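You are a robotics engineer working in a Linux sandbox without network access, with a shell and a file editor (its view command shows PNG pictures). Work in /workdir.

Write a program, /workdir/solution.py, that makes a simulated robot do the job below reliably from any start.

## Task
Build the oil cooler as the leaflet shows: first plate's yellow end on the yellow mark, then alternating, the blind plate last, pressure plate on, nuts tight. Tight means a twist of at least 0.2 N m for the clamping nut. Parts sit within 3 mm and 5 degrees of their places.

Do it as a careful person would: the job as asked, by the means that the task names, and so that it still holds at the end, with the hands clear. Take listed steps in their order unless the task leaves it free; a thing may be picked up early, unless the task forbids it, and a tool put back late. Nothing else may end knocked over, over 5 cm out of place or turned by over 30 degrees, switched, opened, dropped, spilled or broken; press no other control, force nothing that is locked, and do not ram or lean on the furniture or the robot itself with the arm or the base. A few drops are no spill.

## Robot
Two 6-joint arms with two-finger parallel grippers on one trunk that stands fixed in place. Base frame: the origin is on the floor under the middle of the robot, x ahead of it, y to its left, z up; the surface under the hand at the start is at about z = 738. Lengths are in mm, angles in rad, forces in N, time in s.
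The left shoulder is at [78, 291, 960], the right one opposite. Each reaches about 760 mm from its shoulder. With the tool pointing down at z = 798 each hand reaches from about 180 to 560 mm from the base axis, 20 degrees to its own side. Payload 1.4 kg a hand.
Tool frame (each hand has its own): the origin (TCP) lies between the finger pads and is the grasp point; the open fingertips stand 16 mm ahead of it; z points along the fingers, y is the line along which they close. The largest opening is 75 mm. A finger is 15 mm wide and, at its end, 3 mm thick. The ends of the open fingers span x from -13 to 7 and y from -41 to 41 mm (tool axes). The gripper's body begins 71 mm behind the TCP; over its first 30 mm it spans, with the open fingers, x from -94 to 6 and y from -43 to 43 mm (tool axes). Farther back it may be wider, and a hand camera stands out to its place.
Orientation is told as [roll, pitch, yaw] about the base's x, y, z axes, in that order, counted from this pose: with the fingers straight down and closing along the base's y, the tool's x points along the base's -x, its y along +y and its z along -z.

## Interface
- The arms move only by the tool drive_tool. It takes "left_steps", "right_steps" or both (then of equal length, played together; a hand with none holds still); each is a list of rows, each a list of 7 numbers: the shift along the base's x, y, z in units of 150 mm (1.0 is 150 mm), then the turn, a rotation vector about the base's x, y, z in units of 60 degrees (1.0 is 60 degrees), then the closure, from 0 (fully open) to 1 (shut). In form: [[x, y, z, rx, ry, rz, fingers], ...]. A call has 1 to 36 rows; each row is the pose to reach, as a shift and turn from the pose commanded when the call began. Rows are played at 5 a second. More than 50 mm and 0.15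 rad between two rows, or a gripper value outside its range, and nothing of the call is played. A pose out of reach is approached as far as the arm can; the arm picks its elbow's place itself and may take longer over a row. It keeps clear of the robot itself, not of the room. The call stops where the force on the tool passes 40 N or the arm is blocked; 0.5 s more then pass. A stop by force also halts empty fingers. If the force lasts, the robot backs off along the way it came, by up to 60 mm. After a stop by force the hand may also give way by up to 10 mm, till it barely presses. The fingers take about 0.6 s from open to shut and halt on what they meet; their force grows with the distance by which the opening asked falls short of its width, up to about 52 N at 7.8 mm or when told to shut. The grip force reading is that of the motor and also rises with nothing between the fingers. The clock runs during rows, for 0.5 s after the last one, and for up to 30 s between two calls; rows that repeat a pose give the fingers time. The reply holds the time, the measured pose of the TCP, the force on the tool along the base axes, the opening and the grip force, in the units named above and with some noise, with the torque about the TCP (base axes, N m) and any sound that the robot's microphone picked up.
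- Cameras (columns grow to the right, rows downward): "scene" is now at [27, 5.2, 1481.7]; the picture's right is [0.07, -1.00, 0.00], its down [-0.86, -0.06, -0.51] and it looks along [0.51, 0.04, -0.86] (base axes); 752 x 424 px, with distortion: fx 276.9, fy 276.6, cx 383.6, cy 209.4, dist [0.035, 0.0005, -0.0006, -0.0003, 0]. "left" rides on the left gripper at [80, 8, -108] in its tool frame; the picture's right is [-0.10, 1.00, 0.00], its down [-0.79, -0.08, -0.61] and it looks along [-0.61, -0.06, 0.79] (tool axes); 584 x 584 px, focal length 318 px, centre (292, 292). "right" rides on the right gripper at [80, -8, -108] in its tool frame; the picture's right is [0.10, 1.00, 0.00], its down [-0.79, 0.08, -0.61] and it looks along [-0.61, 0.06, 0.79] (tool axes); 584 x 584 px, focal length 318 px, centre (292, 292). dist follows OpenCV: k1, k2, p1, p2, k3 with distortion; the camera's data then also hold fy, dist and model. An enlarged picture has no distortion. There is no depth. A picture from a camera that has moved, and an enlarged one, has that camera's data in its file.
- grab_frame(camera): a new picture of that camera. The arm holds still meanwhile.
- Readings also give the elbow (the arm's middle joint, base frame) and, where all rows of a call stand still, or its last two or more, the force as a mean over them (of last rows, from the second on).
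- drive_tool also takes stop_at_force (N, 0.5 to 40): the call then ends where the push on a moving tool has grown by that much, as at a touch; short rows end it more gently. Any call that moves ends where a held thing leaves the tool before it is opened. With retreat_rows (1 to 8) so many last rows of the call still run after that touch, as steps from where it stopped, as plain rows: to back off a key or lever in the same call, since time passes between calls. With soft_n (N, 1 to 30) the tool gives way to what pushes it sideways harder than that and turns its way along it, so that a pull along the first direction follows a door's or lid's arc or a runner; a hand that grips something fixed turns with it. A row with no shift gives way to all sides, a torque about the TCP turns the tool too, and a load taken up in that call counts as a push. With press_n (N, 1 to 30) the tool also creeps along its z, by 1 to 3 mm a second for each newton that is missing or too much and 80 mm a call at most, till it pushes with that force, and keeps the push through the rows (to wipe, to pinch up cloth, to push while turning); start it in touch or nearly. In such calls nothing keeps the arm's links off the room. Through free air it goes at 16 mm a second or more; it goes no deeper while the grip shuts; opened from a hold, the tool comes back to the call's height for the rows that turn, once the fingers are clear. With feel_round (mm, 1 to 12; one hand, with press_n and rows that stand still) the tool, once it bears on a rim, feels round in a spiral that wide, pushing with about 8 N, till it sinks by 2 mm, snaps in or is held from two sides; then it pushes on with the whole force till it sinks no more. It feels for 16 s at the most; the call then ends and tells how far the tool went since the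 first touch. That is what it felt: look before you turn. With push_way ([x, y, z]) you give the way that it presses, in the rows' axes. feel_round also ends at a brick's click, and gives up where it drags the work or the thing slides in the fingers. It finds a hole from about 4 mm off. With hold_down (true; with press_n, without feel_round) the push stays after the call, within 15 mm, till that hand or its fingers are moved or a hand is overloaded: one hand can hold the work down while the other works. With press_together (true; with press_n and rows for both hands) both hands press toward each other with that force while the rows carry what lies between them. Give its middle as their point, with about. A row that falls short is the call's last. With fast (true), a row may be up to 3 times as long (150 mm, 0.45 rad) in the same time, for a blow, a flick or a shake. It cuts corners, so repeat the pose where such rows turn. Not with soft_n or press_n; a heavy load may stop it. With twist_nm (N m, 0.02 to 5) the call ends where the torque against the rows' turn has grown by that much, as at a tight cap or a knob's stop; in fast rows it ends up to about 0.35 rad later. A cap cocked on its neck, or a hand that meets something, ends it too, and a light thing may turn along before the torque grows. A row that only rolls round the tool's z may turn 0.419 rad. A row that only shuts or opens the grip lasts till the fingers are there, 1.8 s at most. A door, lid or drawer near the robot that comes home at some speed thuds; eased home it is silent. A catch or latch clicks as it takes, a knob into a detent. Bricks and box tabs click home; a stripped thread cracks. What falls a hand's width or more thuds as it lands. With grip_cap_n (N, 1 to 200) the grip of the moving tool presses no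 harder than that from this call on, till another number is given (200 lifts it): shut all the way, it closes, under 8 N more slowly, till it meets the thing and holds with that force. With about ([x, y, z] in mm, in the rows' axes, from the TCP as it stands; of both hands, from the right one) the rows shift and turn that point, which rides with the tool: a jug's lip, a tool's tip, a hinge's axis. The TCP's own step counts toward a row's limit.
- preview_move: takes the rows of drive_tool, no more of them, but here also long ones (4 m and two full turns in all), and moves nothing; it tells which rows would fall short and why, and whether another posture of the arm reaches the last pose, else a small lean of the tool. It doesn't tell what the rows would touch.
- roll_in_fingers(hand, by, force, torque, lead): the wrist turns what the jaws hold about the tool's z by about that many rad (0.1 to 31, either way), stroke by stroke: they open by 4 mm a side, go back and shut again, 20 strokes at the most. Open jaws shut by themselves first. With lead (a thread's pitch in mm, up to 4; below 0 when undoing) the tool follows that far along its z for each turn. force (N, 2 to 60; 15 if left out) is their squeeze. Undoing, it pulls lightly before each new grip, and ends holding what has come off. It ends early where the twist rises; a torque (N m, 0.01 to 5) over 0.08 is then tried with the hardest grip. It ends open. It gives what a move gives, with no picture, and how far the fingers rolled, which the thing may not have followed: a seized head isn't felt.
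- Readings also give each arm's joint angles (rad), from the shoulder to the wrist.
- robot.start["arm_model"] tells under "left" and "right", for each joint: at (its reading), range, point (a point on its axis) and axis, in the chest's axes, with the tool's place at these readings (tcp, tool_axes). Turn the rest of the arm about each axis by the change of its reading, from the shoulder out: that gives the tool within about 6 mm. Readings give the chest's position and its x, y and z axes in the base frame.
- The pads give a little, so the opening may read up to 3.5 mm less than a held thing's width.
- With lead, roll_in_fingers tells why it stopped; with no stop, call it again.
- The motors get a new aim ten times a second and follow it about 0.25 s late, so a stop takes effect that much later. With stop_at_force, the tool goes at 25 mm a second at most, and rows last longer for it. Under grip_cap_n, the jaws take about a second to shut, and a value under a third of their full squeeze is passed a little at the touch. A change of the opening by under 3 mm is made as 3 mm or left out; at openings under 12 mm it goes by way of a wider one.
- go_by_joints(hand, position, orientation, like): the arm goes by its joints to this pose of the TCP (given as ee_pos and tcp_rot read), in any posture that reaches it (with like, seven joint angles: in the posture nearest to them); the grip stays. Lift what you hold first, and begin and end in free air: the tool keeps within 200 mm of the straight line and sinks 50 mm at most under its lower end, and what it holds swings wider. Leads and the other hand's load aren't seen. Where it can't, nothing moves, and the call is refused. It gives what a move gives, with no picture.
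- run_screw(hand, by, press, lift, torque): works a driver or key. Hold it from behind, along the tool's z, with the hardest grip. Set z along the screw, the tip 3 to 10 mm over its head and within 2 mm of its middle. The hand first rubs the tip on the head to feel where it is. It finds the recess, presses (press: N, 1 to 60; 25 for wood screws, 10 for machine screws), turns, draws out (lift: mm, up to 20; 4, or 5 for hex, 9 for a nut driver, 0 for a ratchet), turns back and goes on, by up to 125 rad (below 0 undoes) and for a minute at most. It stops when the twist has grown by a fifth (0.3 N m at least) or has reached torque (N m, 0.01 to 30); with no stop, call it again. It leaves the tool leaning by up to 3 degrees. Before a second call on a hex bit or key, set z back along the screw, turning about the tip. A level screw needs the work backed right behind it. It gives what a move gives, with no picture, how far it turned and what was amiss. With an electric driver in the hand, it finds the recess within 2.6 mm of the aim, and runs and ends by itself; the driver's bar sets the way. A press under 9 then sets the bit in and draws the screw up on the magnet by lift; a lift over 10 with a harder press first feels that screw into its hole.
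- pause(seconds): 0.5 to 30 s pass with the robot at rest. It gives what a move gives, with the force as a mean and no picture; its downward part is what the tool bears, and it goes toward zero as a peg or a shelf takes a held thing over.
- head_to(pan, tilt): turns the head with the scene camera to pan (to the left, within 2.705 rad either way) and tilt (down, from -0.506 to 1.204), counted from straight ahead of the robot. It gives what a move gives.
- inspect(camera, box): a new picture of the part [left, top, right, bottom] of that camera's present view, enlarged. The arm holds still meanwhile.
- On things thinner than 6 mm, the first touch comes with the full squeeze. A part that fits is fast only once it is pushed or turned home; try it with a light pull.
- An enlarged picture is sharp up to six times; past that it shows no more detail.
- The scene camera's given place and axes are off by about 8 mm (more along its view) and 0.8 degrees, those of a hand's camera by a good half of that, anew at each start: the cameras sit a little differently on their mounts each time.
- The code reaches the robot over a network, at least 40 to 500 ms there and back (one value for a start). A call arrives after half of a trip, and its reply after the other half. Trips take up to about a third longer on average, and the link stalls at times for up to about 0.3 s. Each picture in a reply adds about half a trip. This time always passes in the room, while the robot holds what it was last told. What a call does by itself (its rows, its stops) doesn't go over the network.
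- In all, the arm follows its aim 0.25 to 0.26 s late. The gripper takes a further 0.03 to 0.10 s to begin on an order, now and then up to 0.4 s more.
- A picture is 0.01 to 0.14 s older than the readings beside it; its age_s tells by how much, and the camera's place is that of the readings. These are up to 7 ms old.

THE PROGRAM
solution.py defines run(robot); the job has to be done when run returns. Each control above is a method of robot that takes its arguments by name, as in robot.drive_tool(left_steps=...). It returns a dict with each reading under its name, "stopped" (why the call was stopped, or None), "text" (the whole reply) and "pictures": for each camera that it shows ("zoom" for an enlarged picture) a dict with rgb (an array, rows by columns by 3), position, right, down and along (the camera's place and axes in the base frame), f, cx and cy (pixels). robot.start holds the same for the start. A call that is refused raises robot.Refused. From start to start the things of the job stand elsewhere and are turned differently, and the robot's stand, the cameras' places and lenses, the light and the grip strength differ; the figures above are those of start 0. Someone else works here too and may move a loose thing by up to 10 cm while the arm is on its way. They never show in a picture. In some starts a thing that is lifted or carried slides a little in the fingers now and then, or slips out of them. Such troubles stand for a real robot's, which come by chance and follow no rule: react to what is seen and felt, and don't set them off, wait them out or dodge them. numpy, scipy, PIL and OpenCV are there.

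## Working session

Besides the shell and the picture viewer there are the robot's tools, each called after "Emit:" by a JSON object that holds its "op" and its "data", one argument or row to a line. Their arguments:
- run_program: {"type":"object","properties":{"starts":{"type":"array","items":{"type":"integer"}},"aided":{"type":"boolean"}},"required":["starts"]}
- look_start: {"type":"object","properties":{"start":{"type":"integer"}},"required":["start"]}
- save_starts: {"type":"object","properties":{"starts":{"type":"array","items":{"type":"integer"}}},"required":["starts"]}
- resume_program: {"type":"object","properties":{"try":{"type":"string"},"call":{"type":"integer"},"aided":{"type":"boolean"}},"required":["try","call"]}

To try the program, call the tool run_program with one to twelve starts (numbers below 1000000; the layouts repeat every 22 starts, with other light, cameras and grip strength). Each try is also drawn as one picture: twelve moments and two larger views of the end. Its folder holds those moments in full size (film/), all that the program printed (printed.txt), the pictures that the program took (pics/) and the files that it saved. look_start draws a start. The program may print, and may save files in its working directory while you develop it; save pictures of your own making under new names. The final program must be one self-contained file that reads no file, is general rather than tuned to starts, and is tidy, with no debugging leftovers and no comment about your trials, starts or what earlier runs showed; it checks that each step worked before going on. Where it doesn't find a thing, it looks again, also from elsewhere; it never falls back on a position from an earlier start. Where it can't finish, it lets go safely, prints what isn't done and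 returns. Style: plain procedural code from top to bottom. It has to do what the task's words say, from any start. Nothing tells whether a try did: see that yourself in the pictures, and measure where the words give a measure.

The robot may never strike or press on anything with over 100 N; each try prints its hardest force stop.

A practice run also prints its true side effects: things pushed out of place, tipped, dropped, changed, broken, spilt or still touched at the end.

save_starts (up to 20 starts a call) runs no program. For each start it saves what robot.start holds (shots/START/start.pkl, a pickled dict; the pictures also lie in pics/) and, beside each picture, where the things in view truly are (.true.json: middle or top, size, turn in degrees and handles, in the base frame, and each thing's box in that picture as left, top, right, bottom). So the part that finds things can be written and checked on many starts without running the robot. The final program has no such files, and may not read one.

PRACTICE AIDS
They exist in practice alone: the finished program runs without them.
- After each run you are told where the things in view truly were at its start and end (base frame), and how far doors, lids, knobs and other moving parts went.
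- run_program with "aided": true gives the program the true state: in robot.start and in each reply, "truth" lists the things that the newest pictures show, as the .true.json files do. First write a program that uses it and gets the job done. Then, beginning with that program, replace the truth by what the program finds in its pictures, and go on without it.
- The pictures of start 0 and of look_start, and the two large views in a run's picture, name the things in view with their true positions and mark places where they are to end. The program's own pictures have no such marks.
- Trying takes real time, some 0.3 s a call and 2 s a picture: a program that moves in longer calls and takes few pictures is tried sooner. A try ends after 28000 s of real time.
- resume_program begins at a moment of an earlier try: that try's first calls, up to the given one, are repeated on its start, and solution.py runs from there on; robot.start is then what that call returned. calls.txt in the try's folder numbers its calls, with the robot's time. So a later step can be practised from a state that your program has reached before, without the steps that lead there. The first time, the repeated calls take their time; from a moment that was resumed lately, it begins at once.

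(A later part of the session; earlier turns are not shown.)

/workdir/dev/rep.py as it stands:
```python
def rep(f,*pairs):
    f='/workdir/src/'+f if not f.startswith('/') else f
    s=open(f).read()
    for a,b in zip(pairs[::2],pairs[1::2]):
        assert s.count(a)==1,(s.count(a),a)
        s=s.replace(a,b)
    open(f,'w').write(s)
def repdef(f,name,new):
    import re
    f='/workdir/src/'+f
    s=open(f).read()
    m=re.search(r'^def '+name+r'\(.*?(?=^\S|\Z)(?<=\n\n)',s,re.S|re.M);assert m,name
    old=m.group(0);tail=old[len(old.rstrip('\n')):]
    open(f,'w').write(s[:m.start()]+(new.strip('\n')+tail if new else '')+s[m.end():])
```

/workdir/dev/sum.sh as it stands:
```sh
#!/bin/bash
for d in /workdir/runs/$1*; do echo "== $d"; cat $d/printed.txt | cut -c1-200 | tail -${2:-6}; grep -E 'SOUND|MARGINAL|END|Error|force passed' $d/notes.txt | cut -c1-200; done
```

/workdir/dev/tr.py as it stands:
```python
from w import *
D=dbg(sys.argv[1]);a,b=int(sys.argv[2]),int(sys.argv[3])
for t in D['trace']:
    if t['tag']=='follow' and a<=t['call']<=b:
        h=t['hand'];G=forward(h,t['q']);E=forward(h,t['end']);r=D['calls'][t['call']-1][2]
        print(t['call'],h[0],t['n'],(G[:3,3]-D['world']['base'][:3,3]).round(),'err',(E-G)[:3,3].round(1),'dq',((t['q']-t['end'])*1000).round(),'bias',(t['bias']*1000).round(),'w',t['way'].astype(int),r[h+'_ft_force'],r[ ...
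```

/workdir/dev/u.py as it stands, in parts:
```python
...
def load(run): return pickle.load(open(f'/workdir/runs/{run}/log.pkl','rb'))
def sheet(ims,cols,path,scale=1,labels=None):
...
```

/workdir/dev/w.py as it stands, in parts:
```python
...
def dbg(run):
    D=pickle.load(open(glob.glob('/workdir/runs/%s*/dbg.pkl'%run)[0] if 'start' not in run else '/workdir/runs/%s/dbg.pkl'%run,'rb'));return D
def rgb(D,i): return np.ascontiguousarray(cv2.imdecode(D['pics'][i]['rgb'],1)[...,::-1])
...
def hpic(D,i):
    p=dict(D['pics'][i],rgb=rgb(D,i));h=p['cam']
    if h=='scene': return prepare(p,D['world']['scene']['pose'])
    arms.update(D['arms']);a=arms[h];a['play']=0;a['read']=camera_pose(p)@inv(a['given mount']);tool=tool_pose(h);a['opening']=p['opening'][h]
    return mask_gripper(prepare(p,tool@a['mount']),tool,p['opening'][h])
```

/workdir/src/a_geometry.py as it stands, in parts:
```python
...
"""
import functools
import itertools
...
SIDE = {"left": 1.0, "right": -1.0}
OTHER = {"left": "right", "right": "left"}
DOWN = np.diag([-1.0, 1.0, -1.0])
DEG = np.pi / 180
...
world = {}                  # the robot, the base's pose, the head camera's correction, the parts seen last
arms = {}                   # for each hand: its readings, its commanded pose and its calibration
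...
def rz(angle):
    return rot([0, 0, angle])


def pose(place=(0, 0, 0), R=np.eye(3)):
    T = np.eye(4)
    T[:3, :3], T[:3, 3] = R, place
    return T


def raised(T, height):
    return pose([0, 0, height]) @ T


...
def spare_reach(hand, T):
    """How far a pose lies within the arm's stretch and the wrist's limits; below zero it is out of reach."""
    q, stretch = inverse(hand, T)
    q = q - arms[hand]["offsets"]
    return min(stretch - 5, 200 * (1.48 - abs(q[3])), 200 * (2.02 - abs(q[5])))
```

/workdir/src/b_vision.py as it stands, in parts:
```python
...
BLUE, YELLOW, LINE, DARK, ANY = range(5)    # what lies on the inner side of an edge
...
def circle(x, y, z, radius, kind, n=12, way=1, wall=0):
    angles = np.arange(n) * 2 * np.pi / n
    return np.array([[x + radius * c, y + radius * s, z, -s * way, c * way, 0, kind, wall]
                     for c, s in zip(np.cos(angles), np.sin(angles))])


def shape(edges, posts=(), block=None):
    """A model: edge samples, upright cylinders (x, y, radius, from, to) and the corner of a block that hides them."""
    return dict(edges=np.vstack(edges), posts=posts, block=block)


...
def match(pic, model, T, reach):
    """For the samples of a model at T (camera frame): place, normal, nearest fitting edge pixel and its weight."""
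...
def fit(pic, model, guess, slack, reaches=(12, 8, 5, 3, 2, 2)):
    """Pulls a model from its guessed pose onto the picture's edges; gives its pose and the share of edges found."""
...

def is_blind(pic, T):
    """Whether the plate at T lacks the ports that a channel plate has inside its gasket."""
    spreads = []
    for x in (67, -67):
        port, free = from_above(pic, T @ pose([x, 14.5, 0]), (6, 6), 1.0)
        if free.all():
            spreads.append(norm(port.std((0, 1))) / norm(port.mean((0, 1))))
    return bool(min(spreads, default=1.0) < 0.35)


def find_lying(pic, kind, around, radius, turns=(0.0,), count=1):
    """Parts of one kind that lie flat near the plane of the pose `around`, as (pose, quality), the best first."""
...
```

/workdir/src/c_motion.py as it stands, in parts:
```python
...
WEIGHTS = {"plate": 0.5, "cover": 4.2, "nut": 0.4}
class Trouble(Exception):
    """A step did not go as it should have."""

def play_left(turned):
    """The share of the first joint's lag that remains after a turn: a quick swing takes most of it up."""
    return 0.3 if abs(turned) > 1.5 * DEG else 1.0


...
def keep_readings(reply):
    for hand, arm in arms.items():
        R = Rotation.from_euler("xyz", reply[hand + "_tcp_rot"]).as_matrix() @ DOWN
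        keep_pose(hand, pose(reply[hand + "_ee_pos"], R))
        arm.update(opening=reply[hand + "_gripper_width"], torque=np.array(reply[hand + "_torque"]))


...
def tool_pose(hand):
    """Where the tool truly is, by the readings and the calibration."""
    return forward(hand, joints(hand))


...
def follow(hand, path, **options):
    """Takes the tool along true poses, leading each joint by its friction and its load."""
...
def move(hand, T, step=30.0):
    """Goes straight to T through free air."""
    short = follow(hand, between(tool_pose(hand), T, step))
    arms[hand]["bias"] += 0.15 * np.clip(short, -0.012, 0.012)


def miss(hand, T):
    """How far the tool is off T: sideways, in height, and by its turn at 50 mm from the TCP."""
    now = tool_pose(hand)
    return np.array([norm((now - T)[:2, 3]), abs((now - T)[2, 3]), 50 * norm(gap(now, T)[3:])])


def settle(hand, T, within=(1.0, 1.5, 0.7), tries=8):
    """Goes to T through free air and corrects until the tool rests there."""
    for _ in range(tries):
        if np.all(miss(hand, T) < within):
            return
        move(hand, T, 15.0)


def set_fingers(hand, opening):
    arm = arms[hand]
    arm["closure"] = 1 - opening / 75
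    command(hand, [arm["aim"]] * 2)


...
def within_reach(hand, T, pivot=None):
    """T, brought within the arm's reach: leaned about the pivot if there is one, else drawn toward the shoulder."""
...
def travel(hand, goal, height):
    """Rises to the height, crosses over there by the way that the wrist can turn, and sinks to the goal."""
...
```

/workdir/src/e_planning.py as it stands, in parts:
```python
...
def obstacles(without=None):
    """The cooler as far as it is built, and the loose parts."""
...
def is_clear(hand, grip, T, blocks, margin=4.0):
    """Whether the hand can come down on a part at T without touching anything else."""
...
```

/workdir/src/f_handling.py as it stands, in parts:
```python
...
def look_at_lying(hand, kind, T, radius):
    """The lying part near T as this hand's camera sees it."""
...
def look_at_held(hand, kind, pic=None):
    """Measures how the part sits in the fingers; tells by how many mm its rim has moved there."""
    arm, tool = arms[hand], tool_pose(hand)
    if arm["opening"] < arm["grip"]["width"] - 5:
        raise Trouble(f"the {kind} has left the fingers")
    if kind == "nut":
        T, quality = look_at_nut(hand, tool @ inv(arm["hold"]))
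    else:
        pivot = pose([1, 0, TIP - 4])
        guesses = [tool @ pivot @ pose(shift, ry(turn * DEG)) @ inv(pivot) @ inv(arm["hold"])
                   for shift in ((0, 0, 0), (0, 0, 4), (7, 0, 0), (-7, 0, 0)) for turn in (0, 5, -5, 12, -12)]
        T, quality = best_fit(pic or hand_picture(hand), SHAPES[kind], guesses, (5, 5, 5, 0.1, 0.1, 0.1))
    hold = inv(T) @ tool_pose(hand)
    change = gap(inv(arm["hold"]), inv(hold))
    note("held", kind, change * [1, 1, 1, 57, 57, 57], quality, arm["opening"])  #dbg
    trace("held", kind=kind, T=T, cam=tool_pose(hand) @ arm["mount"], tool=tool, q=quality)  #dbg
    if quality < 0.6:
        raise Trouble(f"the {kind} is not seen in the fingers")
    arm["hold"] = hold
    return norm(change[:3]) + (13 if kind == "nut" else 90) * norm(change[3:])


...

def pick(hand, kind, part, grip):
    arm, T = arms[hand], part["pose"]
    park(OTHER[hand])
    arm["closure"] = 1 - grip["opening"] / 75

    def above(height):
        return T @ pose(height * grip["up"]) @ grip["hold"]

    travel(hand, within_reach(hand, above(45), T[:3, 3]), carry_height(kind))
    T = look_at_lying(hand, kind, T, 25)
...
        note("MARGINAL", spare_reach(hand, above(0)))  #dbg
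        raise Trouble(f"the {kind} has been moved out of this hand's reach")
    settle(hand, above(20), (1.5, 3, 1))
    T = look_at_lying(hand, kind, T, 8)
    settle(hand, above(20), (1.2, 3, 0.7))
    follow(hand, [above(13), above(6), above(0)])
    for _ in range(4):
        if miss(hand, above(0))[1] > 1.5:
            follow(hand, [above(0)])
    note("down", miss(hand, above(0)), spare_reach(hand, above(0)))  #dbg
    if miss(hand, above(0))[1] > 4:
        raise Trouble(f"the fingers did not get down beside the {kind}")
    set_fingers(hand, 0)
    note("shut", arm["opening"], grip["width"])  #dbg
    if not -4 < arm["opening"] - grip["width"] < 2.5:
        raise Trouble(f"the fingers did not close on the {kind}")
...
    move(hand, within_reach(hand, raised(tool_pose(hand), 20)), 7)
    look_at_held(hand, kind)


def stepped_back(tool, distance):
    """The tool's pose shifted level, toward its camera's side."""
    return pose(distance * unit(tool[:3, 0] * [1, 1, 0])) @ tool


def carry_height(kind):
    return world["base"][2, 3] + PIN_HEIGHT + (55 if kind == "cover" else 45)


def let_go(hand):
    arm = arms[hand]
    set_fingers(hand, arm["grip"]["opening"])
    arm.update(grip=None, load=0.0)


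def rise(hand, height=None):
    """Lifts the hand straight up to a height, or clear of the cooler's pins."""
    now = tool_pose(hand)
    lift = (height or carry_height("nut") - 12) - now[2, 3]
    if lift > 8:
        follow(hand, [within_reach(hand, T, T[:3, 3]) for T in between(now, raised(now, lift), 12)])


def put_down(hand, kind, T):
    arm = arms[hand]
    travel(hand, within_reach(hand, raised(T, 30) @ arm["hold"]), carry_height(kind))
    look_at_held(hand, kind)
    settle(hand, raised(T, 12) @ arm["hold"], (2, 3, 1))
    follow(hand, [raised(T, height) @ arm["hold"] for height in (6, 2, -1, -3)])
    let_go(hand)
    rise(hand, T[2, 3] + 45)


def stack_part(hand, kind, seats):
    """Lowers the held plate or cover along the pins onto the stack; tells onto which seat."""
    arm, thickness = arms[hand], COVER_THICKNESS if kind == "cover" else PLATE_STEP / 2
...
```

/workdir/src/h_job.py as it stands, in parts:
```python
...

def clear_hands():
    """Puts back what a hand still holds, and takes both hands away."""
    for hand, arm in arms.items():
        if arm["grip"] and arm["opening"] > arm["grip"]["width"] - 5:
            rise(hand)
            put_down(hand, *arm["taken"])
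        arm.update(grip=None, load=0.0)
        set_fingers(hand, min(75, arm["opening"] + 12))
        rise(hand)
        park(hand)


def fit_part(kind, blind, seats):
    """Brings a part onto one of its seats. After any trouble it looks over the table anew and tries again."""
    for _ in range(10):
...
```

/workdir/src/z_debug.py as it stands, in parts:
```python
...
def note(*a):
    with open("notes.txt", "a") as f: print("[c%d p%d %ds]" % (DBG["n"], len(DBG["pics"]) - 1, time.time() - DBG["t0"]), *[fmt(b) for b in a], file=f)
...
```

```bash
cd /workdir/dev; python tr.py 020_start1 180 188; python tr.py 020_start2 186 191;  python tr.py 020_start2 198 211; cat > show.py <<'E'
from w import *
ims=[];lab=[]
for a in sys.argv[1:-2]:
    run,I=a.split('=');D=dbg(run)
    for i in ([int(a) for a in I.split(',')] if ':' not in I else range(*[int(a) for a in I.split(':')])): ims.append(rgb(D,i));lab.append('%s %d'%(run[9:],i))
sheet(ims,int(sys.argv[-2]),'a.png',float(sys.argv[-1]),lab)
E
python show.py 020_start1=62,63 020_start2=64,65,70,71 3 .75; grep -E 'MARGIN|SURVEY' ../runs/020_start1/notes.txt | tail -1 | sed -E 's/  +/ /g'| cut -c1-300
```

```text
180 r 13 [  65. -344.   14.] err [ 0.2 -0.5 -4.7] dq [ -0. -29.  40. -26.  -4.   2.] bias [  1.   4. -11.   4.   1.   0.] w [ 0  1  1 -1  1 -1] [-4.6, 0.5, 0.6] [-0.01, 0.04, 0.0]
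182 r 2 [  68. -344.  -14.] err [ 0.8  0.5 -0.9] dq [ 0. -7. 12. -6.  3.  4.] bias [ 1.  2. -9.  3.  0.  1.] w [ 0  1  1 -1 -1  0] [0.9, -0.4, 0.8] [-0.02, 0.06, -0.04]
184 r 3 [  71. -343.  -33.] err [4.4 0.3 5.6] dq [ 0.  1. 18. -5.  3.  4.] bias [ 1.  1. -7.  2.  1.  1.] w [ 1  1 -1 -1  0  0] [5.1, -0.6, 0.1] [0.03, 0.04, 0.0]
185 r 1 [  71. -343.  -33.] err [ 4.7 -0.5  1.6] dq [ 0.  1.  2. 16. -1.  7.] bias [ 1.  1. -7.  2.  1.  1.] w [ 0  1  1 -1  1  0] [1.4, -0.6, 1.4] [0.01, -0.04, -0.03]
186 r 1 [  71. -343.  -33.] err [ 3.8 -0.5  1.7] dq [ 0.  2. -0. 14. -1.  0.] bias [ 1.  1. -7.  2.  1.  1.] w [0 0 1 1 0 1] [0.1, 0.7, 0.4] [0.01, -0.03, 0.01]
187 r 1 [  71. -343.  -33.] err [ 3.7 -0.5  1.3] dq [ 0.  2. -2. 16. -1.  1.] bias [ 1.  1. -7.  2.  1.  1.] w [0 1 0 1 0 0] [-2.8, -0.2, 1.2] [0.05, -0.03, 0.01]
187 l 3 [-139. -261.  -29.] err [-0.3  0.4  0.9] dq [-0.  2.  0. -4. -1.  4.] bias [ 1. -3.  1. -3. -1.  2.] w [-1  1  1 -1  0  0] [-0.3, -0.4, 2.0] [0.06, 0.02, 0.0]
189 l 3 [-139. -260.   -8.] err [ 0.8 -1.   0.8] dq [-0. -1.  4.  0.  0.  2.] bias [ 1. -3.  1. -3. -1.  2.] w [ 0 -1 -1  1  0  0] [1.5, -0.6, -1.6] [0.06, 0.03, 0.01]
191 l 15 [-85.  65.  95.] err [ -52.3 -328.1   17.4] dq [-699. -452.  767.   25. -265. -797.] bias [ 1. -3.  2. -3. -1.  2.] w [ 0  1  1 -1 -1 -1] [-0.1, 0.3, 0.1] [0.0, -0.04, -0.01]
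198 l 24 [-135. -260.   16.] err [-1.7  0.4  2.7] dq [ -3.  14. -16.   6.  -3.  -1.] bias [ 1. -2.  0. -2. -1.  2.] w [ 0  1  1 -1 -1 -1] [-1.8, 2.8, 0.9] [0.08, 0.04, 0.05]
200 l 2 [-139. -266.   -9.] err [-0.4  0.3  1. ] dq [-1.  3. -2. -2. -3.  1.] bias [ 1.  0. -2. -1. -2.  2.] w [ 1  1 -1 -1  0  0] [0.0, 0.5, -0.4] [0.06, 0.0, 0.0]
202 l 1 [-140. -262.   -8.] err [-2.6  0.6 -4.4] dq [ -4. -10.   5.  -9.  -2.  -1.] bias [ 0.  1. -2. -1. -2.  2.] w [-1 -1  1 -1 -1  0] [2.4, -4.3, -0.7] [0.0, -0.04, 0.02]
203 l 1 [-140. -262.   -8.] err [-0.9  1.1 -1.7] dq [  0.   2. -10.   7.  -0.  -1.] bias [-0. -1. -1. -3. -2.  2.] w [-1 -1  1 -1  0  0] [1.2, -1.9, -0.7] [0.0, 0.0, 0.01]
204 l 1 [-140. -262.   -8.] err [-0.5  0.6 -0.8] dq [ 0.  0. -3.  1.  0. -0.] bias [-0. -1. -3. -2. -2.  2.] w [ 0  1 -1  1  0  0] [-5.9, 6.2, 1.2] [0.0, -0.01, 0.05]
205 l 3 [-140. -262.  -28.] err [0.3 0.1 1.5] dq [ 0.  4. -2. -0. -1. -2.] bias [-0. -1. -3. -1. -2.  2.] w [ 0  1  1 -1  0  0] [-1.2, 1.0, 0.7] [0.01, 0.03, -0.03]
207 l 3 [-139. -262.   -7.] err [-0.3 -0.  -0.3] dq [  0.   5. -12.  12.   2.   2.] bias [-0. -1. -3. -1. -2.  2.] w [ 0 -1 -1  1  0  0] [0.2, 1.0, -1.6] [-0.05, -0.03, 0.03]
209 l 9 [-139. -262.   97.] err [  2.4  -2.7 -96.6] dq [  -0.  -88. -231.  331.   -1.    0.] bias [-0.  0. -5.  0. -2.  2.] w [ 0 -1 -1  1  0  0] [-0.5, 0.7, -2.3] [-0.03, -0.07, -0.01]
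211 l 9 [-137. -265.   97.] err [ 0.3 -0.7 -0.4] dq [ 0.  1. -5.  8.  1.  2.] bias [-0.  0. -5.  0. -2.  2.] w [ 0 -1 -1  1  0  0] [-0.1, -0.3, -1.6] [-0.02, -0.03, 0.0]
[c292 p107 413s] SURVEY ((plate, (([651.86 -29.14 763.85 -0.09 0.03 86.38], True), ([ 623.08 -237.6 764.62 0.03 -0.02 106.39], True))), (cover, (([402.69 0.52 756.53 -0.15 0.04 93.93], False))), (nut, (([611.34 381.76 764.78 -0. 0. -0. ], False), ([ 527.09 -370.54 764.79 0. 0. -0. ], False), ([ 424.
```

View /workdir/dev/a.png

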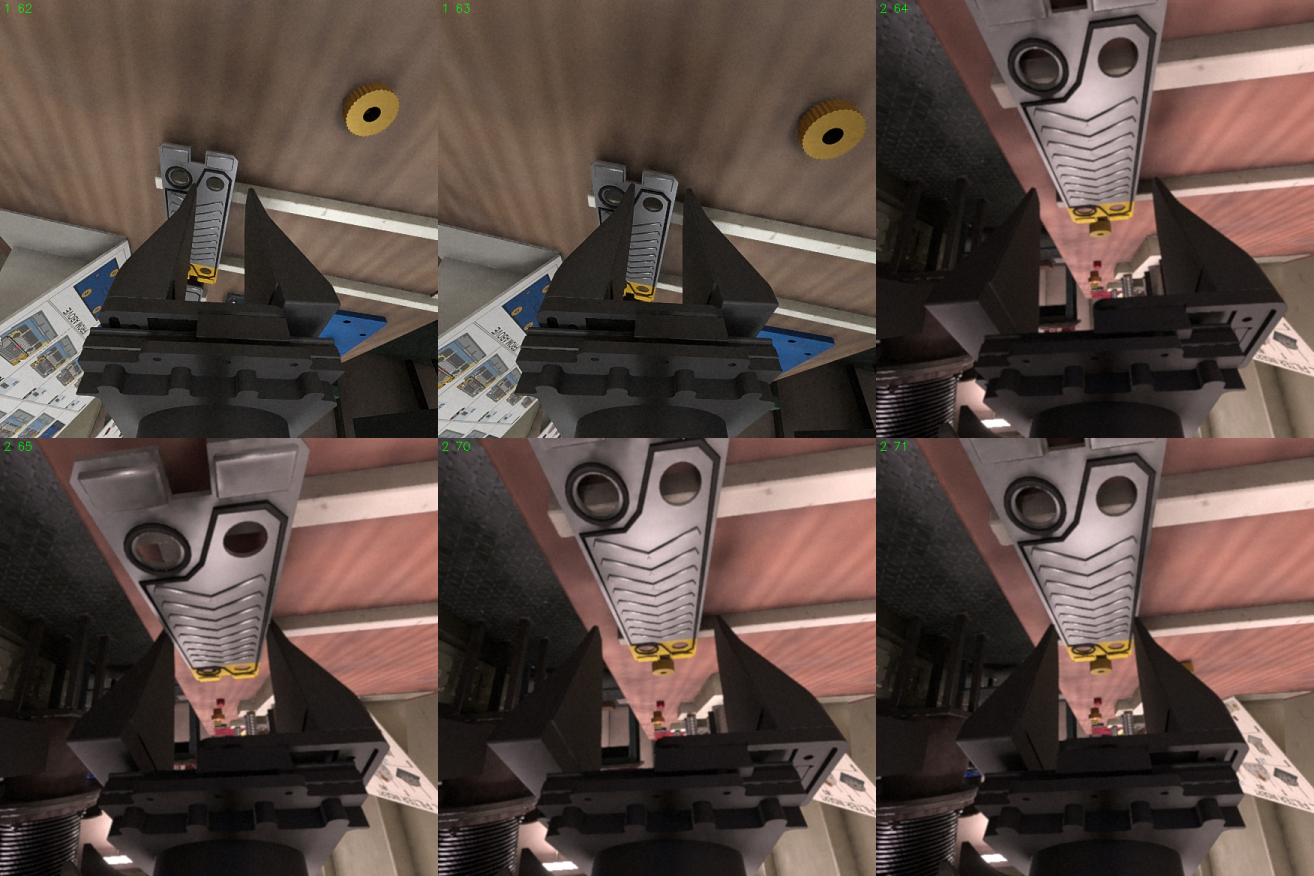

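```bash
cd /workdir/dev; cat > cl.py <<'E'
from w import *
D=dbg(sys.argv[1]);h=sys.argv[2]
for a in sys.argv[3:]:
  a,b=map(int,a.split(':'))
  for i in range(a,b+1):
    n,k,r=D['calls'][i-1];print(i,n,len(k.get(h+'_steps',[])),r.get('time_s'),r.get(h+'_ee_pos'),r.get(h+'_gripper_width'),r.get(h+'_grasp_force'),r.get(h+'_ft_force'),[l for l in r['text'].split('\n') if not l.startswith(('left','right','chest','head','time'))])
E
python cl.py 020_start2 left 188:193 206:211; cat ../runs/020_start2/calls.txt | sed -n '188,192p;206,210p'
```

```text
188 drive_tool 2 312.8 [390.7, -154.9, 775.0] 56.9 50.9 [-0.2, -0.3, 2.2] []
189 drive_tool 3 314.2 [391.1, -156.2, 795.8] 56.9 50.3 [1.5, -0.6, -1.6] []
190 grab_frame 0 None None None None None ['taken']
191 drive_tool 15 317.2 [392.6, -157.3, 915.6] 0.0 34.9 [-0.1, 0.3, 0.1] ['stopped in row 5 (left hand): the held thing left the tool; the commanded pose is now the measured one']
192 drive_tool 2 318.6 [392.6, -157.2, 915.6] 12.0 0.1 [-1.1, 1.6, 0.1] []
193 drive_tool 23 324.0 [197.6, 530.0, 1002.1] 12.0 0.0 [-1.4, -2.1, -1.1] []
206 drive_tool 2 345.6 [389.1, -158.0, 776.3] 56.9 50.1 [-0.4, -0.6, 1.0] []
207 drive_tool 3 346.9 [389.5, -157.5, 796.1] 58.1 0.3 [0.2, 1.0, -1.6] []
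208 grab_frame 0 None None None None None ['taken']
209 drive_tool 9 348.3 [391.9, -160.4, 803.7] 0.0 37.2 [-0.5, 0.7, -2.3] ['stopped in row 1 (left hand): the held thing left the tool; the commanded pose is now the measured one']
210 drive_tool 2 349.7 [392.0, -160.5, 803.0] 12.0 0.1 [-0.9, 0.8, -0.5] []
211 drive_tool 9 352.3 [392.9, -160.8, 899.9] 12.0 0.1 [-0.1, -0.3, -1.6] []
188 312.8 s drive_tool
189 314.2 s drive_tool
190 314.5 s grab_frame
191 317.2 s drive_tool
192 318.6 s drive_tool
206 345.6 s drive_tool
207 346.9 s drive_tool
208 347.2 s grab_frame
209 348.3 s drive_tool
210 349.7 s drive_tool
```

```bash
cd /workdir/dev; python - <<'E'
import json,glob
for s in range(20):
    f=glob.glob('/workdir/shots/%d/pics/*scene.true.json'%s)[0];T=json.load(open(f));T=T if isinstance(T,list) else T.get('things',T)
    print(s,[(t['tilt'],t['size'][2]) for t in T if 'clamping' in t['name'] and (t['tilt'] or t['size'][2]!=16)],[(t['name'],t['tilt']) for t in T if 'plate' in t['name'] and t['tilt']],end='; ')
E
cat > t22.py <<'E'
from w import *
PORT=shape([circle(0,0,0,7.2,ANY,24)])
def score(pic,T):
    out=[]
    for x in (67,-67):
        C=inv(pic['pose'])@T@pose([x,14.5,0]);m=match(pic,PORT,C,2)
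        out.append(-1 if m is None else fit(pic,PORT,T@pose([x,14.5,0]),(.7,.7,.1,.001,.001,.001),(3,2,2))[1])
    return out
B=[];C=[]
for run in ('010_start0','020_start1','020_start2','014_start0','015_start0'):
    D=dbg(run);world.update(D['world']);n=0
    for i,p in enumerate(D['pics']):
        if p['cam']=='scene' and not 700<p['f']<1100 or p['cam']!='scene' and (i%3 or p['f']>400): continue
        pic=hpic(D,i)
        for t in p['truth'] or []:
            if t['name'] not in('blind plate','channel plate') or t['centre'][2]>770: continue
            T=pose(np.array(t['centre'])+[0,0,5],rz(t['yaw']*DEG+np.pi))
            if p['cam']!='scene' and norm(T[:3,3]-pic['pose'][:3,3])>260: continue
            f=find_lying(pic,'plate',T,(14,14),np.arange(-2,3,2)*DEG)
            if f: (B if 'blind' in t['name'] else C).append((p['cam']=='scene',*score(pic,f[0][0])))
for n,A in (('blind',B),('channel',C)):
  for sc in (0,1):
    a=np.array([x[1:] for x in A if x[0]==sc]);m=np.where(a<0,2,a).min(1);M=a.max(1)
    print(n,sc,len(a),'min',np.sort(m)[[0,1,2,-3,-2,-1]],'max',np.sort(M)[[0,1,2,-3,-2,-1]])
E
python t22.py
```

```text
0 [] []; 1 [] []; 2 [] []; 3 [] []; 4 [] []; 5 [] []; 6 [] []; 7 [] []; 8 [] []; 9 [] []; 10 [] []; 11 [] []; 12 [] []; 13 [] []; 14 [] []; 15 [] []; 16 [] []; 17 [] []; 18 [] []; 19 [] []; blind 0 14 min [0.   0.   0.   0.07 0.08 0.09] max [0.   0.   0.   0.07 0.08 0.09]
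blind 1 54 min [0.   0.   0.   0.28 0.3  0.33] max [0.02 0.02 0.04 0.3  0.33 0.33]
channel 0 47 min [0.24 0.34 0.71 1.   1.   2.  ] max [-1.    0.24  0.71  1.    1.    1.  ]
channel 1 110 min [0.54 0.54 0.54 1.   1.   1.  ] max [1. 1. 1. 1. 1. 1.]
```

```bash
cd /workdir/dev && cat > ed.py <<'E'
from rep import *
repdef('b_vision.py','is_blind','''
def is_blind(pic, T):
    """Whether the plate at T lacks the ports that a channel plate has inside its gasket."""
    port, slack = shape([circle(0, 0, 0, 7.2, ANY, 24)]), (0.7, 0.7, 0.1, 0.001, 0.001, 0.001)
    return all(fit(pic, port, T @ pose([x, 14.5, 0]), slack, (3, 2, 2))[1] < 0.6 for x in (67, -67))
''')
repdef('f_handling.py','pick','''
def pick(hand, kind, part, grip):
    arm, T = arms[hand], part["pose"]
    park(OTHER[hand])
    arm["closure"] = 1 - grip["opening"] / 75

    def above(height):
        return T @ pose(height * grip["up"]) @ grip["hold"]

    travel(hand, within_reach(hand, stepped_back(above(45), 25 * grip["final"]), T[:3, 3]), carry_height(kind))
    T = look_at_lying(hand, kind, T, 25)
    if spare_reach(hand, above(0)) < -4 or not is_clear(hand, grip, T, obstacles(part), -2):
        raise Trouble(f"the {kind} does not lie where this hand can take it")
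    settle(hand, above(22), (2, 3, 1))
    T = look_at_lying(hand, kind, T, 8)
    for _ in range(4):
        settle(hand, above(11), (1.2, 2.5, 0.7))
        follow(hand, [above(7), above(3), above(0)])
        for _ in range(2):
            if miss(hand, above(0))[1] > 1.5:
                follow(hand, [above(0)])
        note("down", miss(hand, above(0)), spare_reach(hand, above(0)))  #dbg
        if np.all(miss(hand, above(0))[:2] < 3):
            break
        move(hand, above(16))
    else:
        raise Trouble(f"the fingers did not get down beside the {kind}")
    set_fingers(hand, 0)
    note("shut", arm["opening"], grip["width"])  #dbg
    if not -4 < arm["opening"] - grip["width"] < 2.5:
        raise Trouble(f"the fingers did not close on the {kind}")
    arm.update(grip=grip, hold=inv(T) @ tool_pose(hand), load=WEIGHTS[kind], taken=(kind, T))
    move(hand, within_reach(hand, raised(tool_pose(hand), 20)), 7)
    look_at_held(hand, kind)
''')
repdef('h_job.py','clear_hands','''
def clear_hands():
    """Puts back what a hand still holds, and takes both hands away."""
    keep_readings(world["robot"].pause(seconds=0.5))
    for hand, arm in arms.items():
        if arm["grip"] and arm["opening"] > arm["grip"]["width"] - 5:
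            with contextlib.suppress(Trouble):
                put_down(hand, *arm["taken"])
        arm.update(grip=None, load=0.0)
        if not is_parked(hand):
            set_fingers(hand, min(75, arm["opening"] + 10))
            rise(hand)
            park(hand)
''')
rep('a_geometry.py','import functools','import contextlib\nimport functools')
repdef('c_motion.py','park','''
def parking_pose(hand):
    return pose([190, 530 * SIDE[hand], 1005], DOWN)


def is_parked(hand):
    return norm((tool_pose(hand) - parking_pose(hand))[:3, 3]) < 50


def park(hand):
    if not is_parked(hand):
        travel(hand, parking_pose(hand), 980)
''')
repdef('f_handling.py','put_down','''
def put_down(hand, kind, T):
    arm = arms[hand]
    goal = within_reach(hand, raised(T, 30) @ arm["hold"])
    travel(hand, goal, carry_height(kind) if miss(hand, goal)[0] > 15 else 0)
    with contextlib.suppress(Unseen):
        look_at_held(hand, kind)
    settle(hand, raised(T, 12) @ arm["hold"], (2, 3, 1))
    follow(hand, [raised(T, height) @ arm["hold"] for height in (6, 2, -1, -3)])
    let_go(hand)
    rise(hand, T[2, 3] + 45)
''')
rep('f_handling.py','raise Trouble(f"the {kind} is not seen in the fingers")','raise Unseen(f"the {kind} is not seen in the fingers")')
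rep('c_motion.py','''def play_left''','''class Unseen(Trouble):
    """A camera did not find what it was to look at."""


def play_left''')
E
python ed.py; cd ..; ./build.sh
```

```text
(no output)
```

Emit:
{"op": "run_program", "data": {
  "starts": [1,2],
  "aided": true
}}

```text
start 1: the program ran to its end; ended at 910 s after 596 calls; force stops 0; side effects: none; picture: runs/021_start1/film.png
truly, at the start (base frame, mm): channel plate middle [407.0, 267.0, 760.0], turned -94.0 degrees; channel plate middle [495.0, 260.0, 760.0], turned -94.0 degrees; channel plate middle [583.0, 253.0, 760.0], turned -94.0 degrees; channel plate middle [670.0, 246.0, 760.0], turned -94.0 degrees; channel plate middle [364.0, -228.0, 760.0], turned -91.0 degrees; channel plate middle [452.0, -231.0, 760.0], turned -91.0 degrees; channel plate middle [540.0, -233.0, 760.0], turned -91.0 degrees; channel plate middle [628.0, -235.0, 760.0], turned -91.0 degrees; blind plate middle [652.0, -27.0, 760.0], turned -94.0 degrees; pressure plate middle [403.0, 3.0, 761.0], turned -86.0 degrees; clamping nut middle [428.0, 442.0, 752.0], turned 93.0 degrees; clamping nut middle [612.0, 384.0, 752.0], turned -79.0 degrees; clamping nut middle [425.0, -384.0, 752.0], turned -110.0 degrees; clamping nut middle [527.0, -369.0, 752.0], turned -82.0 degrees; distance tube middle [459.0, -458.0, 826.0], turned -92.0 degrees; drive shaft middle [457.0, -516.0, 831.0], turned -92.0 degrees
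truly, at the end (base frame, mm): channel plate middle [534.0, 19.0, 802.0], turned 88.0 degrees; channel plate middle [535.0, 19.0, 798.0], turned -92.0 degrees; channel plate middle [535.0, 19.0, 814.0], turned -92.0 degrees; channel plate middle [536.0, 17.0, 818.0], turned 88.0 degrees; channel plate middle [534.0, 18.0, 810.0], turned 88.0 degrees; channel plate middle [534.0, 17.0, 806.0], turned -92.0 degrees; channel plate middle [535.0, 17.0, 822.0], turned -92.0 degrees; pressure plate middle [534.0, 19.0, 849.0], turned -92.0 degrees; clamping nut middle [500.0, 72.0, 848.0], turned -39.0 degrees; clamping nut middle [612.0, 384.0, 752.0], turned -79.0 degrees; clamping nut middle [425.0, -384.0, 752.0], turned -110.0 degrees; clamping nut middle [570.0, -35.0, 855.0], turned -40.0 degrees; retaining cap middle [357.0, -600.0, 752.0], turned -92.0 degrees; distance tube middle [455.0, -574.0, 826.0], turned -92.0 degrees; drive shaft middle [457.0, -516.0, 831.0], turned -92.0 degrees; filter candle middle [424.0, -655.0, 816.0], turned -92.0 degrees
Looking again: the fingers did not close on the plate.
Looking again: the fingers did not get down beside the plate.
Looking again: the fingers did not get down beside the plate.
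Looking again: the fingers did not close on the plate.
Stopped: the base is not seen from the hand. Not done: nut 2, nut 3, nut 4, tightening the nuts.

start 2: the program ran to its end; ended at 773 s after 459 calls; force stops 0; side effects: none; picture: runs/021_start2/film.png
truly, at the start (base frame, mm): channel plate middle [374.0, 324.0, 760.0], turned -88.0 degrees; channel plate middle [462.0, 327.0, 760.0], turned -88.0 degrees; channel plate middle [550.0, 330.0, 760.0], turned -88.0 degrees; channel plate middle [638.0, 332.0, 760.0], turned -88.0 degrees; channel plate middle [393.0, -157.0, 760.0], turned -80.0 degrees; channel plate middle [480.0, -141.0, 760.0], turned -80.0 degrees; channel plate middle [566.0, -125.0, 760.0], turned -80.0 degrees; channel plate middle [653.0, -109.0, 760.0], turned -80.0 degrees; blind plate middle [647.0, 119.0, 760.0], turned -80.0 degrees; pressure plate middle [376.0, 81.0, 761.0], turned -85.0 degrees; clamping nut middle [433.0, 477.0, 752.0], turned 38.0 degrees; clamping nut middle [494.0, 499.0, 752.0], turned -89.0 degrees; clamping nut middle [414.0, -295.0, 752.0], turned -110.0 degrees; clamping nut middle [525.0, -319.0, 752.0], turned -86.0 degrees; distance tube middle [518.0, -377.0, 826.0], turned -85.0 degrees; drive shaft middle [523.0, -435.0, 831.0], turned -85.0 degrees
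truly, at the end (base frame, mm): channel plate middle [531.0, 106.0, 802.0], turned 95.0 degrees; channel plate middle [532.0, 105.0, 798.0], turned -85.0 degrees; pressure plate middle [532.0, 105.0, 848.0], turned -85.0 degrees; clamping nut middle [491.0, 153.0, 853.0], turned -33.0 degrees; clamping nut middle [494.0, 499.0, 752.0], turned -89.0 degrees; clamping nut middle [414.0, -295.0, 752.0], turned -110.0 degrees; clamping nut middle [525.0, -319.0, 752.0], turned -86.0 degrees; retaining cap middle [435.0, -532.0, 752.0], turned -85.0 degrees; bronze bush middle [440.0, -662.0, 759.0], turned -85.0 degrees; filter candle middle [508.0, -577.0, 816.0], turned -85.0 degrees; distance tube middle [529.0, -493.0, 826.0], turned -85.0 degrees; filter candle middle [513.0, -633.0, 816.0], turned -85.0 degrees; drive shaft middle [523.0, -435.0, 831.0], turned -85.0 degrees; distance tube middle [518.0, -377.0, 826.0], turned -85.0 degrees; filter candle middle [564.0, -572.0, 816.0], turned -85.0 degrees; shaft holder middle [523.0, -435.0, 772.0], turned -85.0 degrees
Looking again: the plate is not where it was.
Looking again: the nut is not where it was.
Stopped: the nut does not run down its stud. Not done: nut 1, nut 2, nut 3, nut 4, tightening the nuts.
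```

```bash
cd /workdir; dev/sum.sh 021 0
```

```text
== /workdir/runs/021_start1
[c596 p147 784s] END 909.30
== /workdir/runs/021_start2
[c459 p136 690s] END 772.00
```

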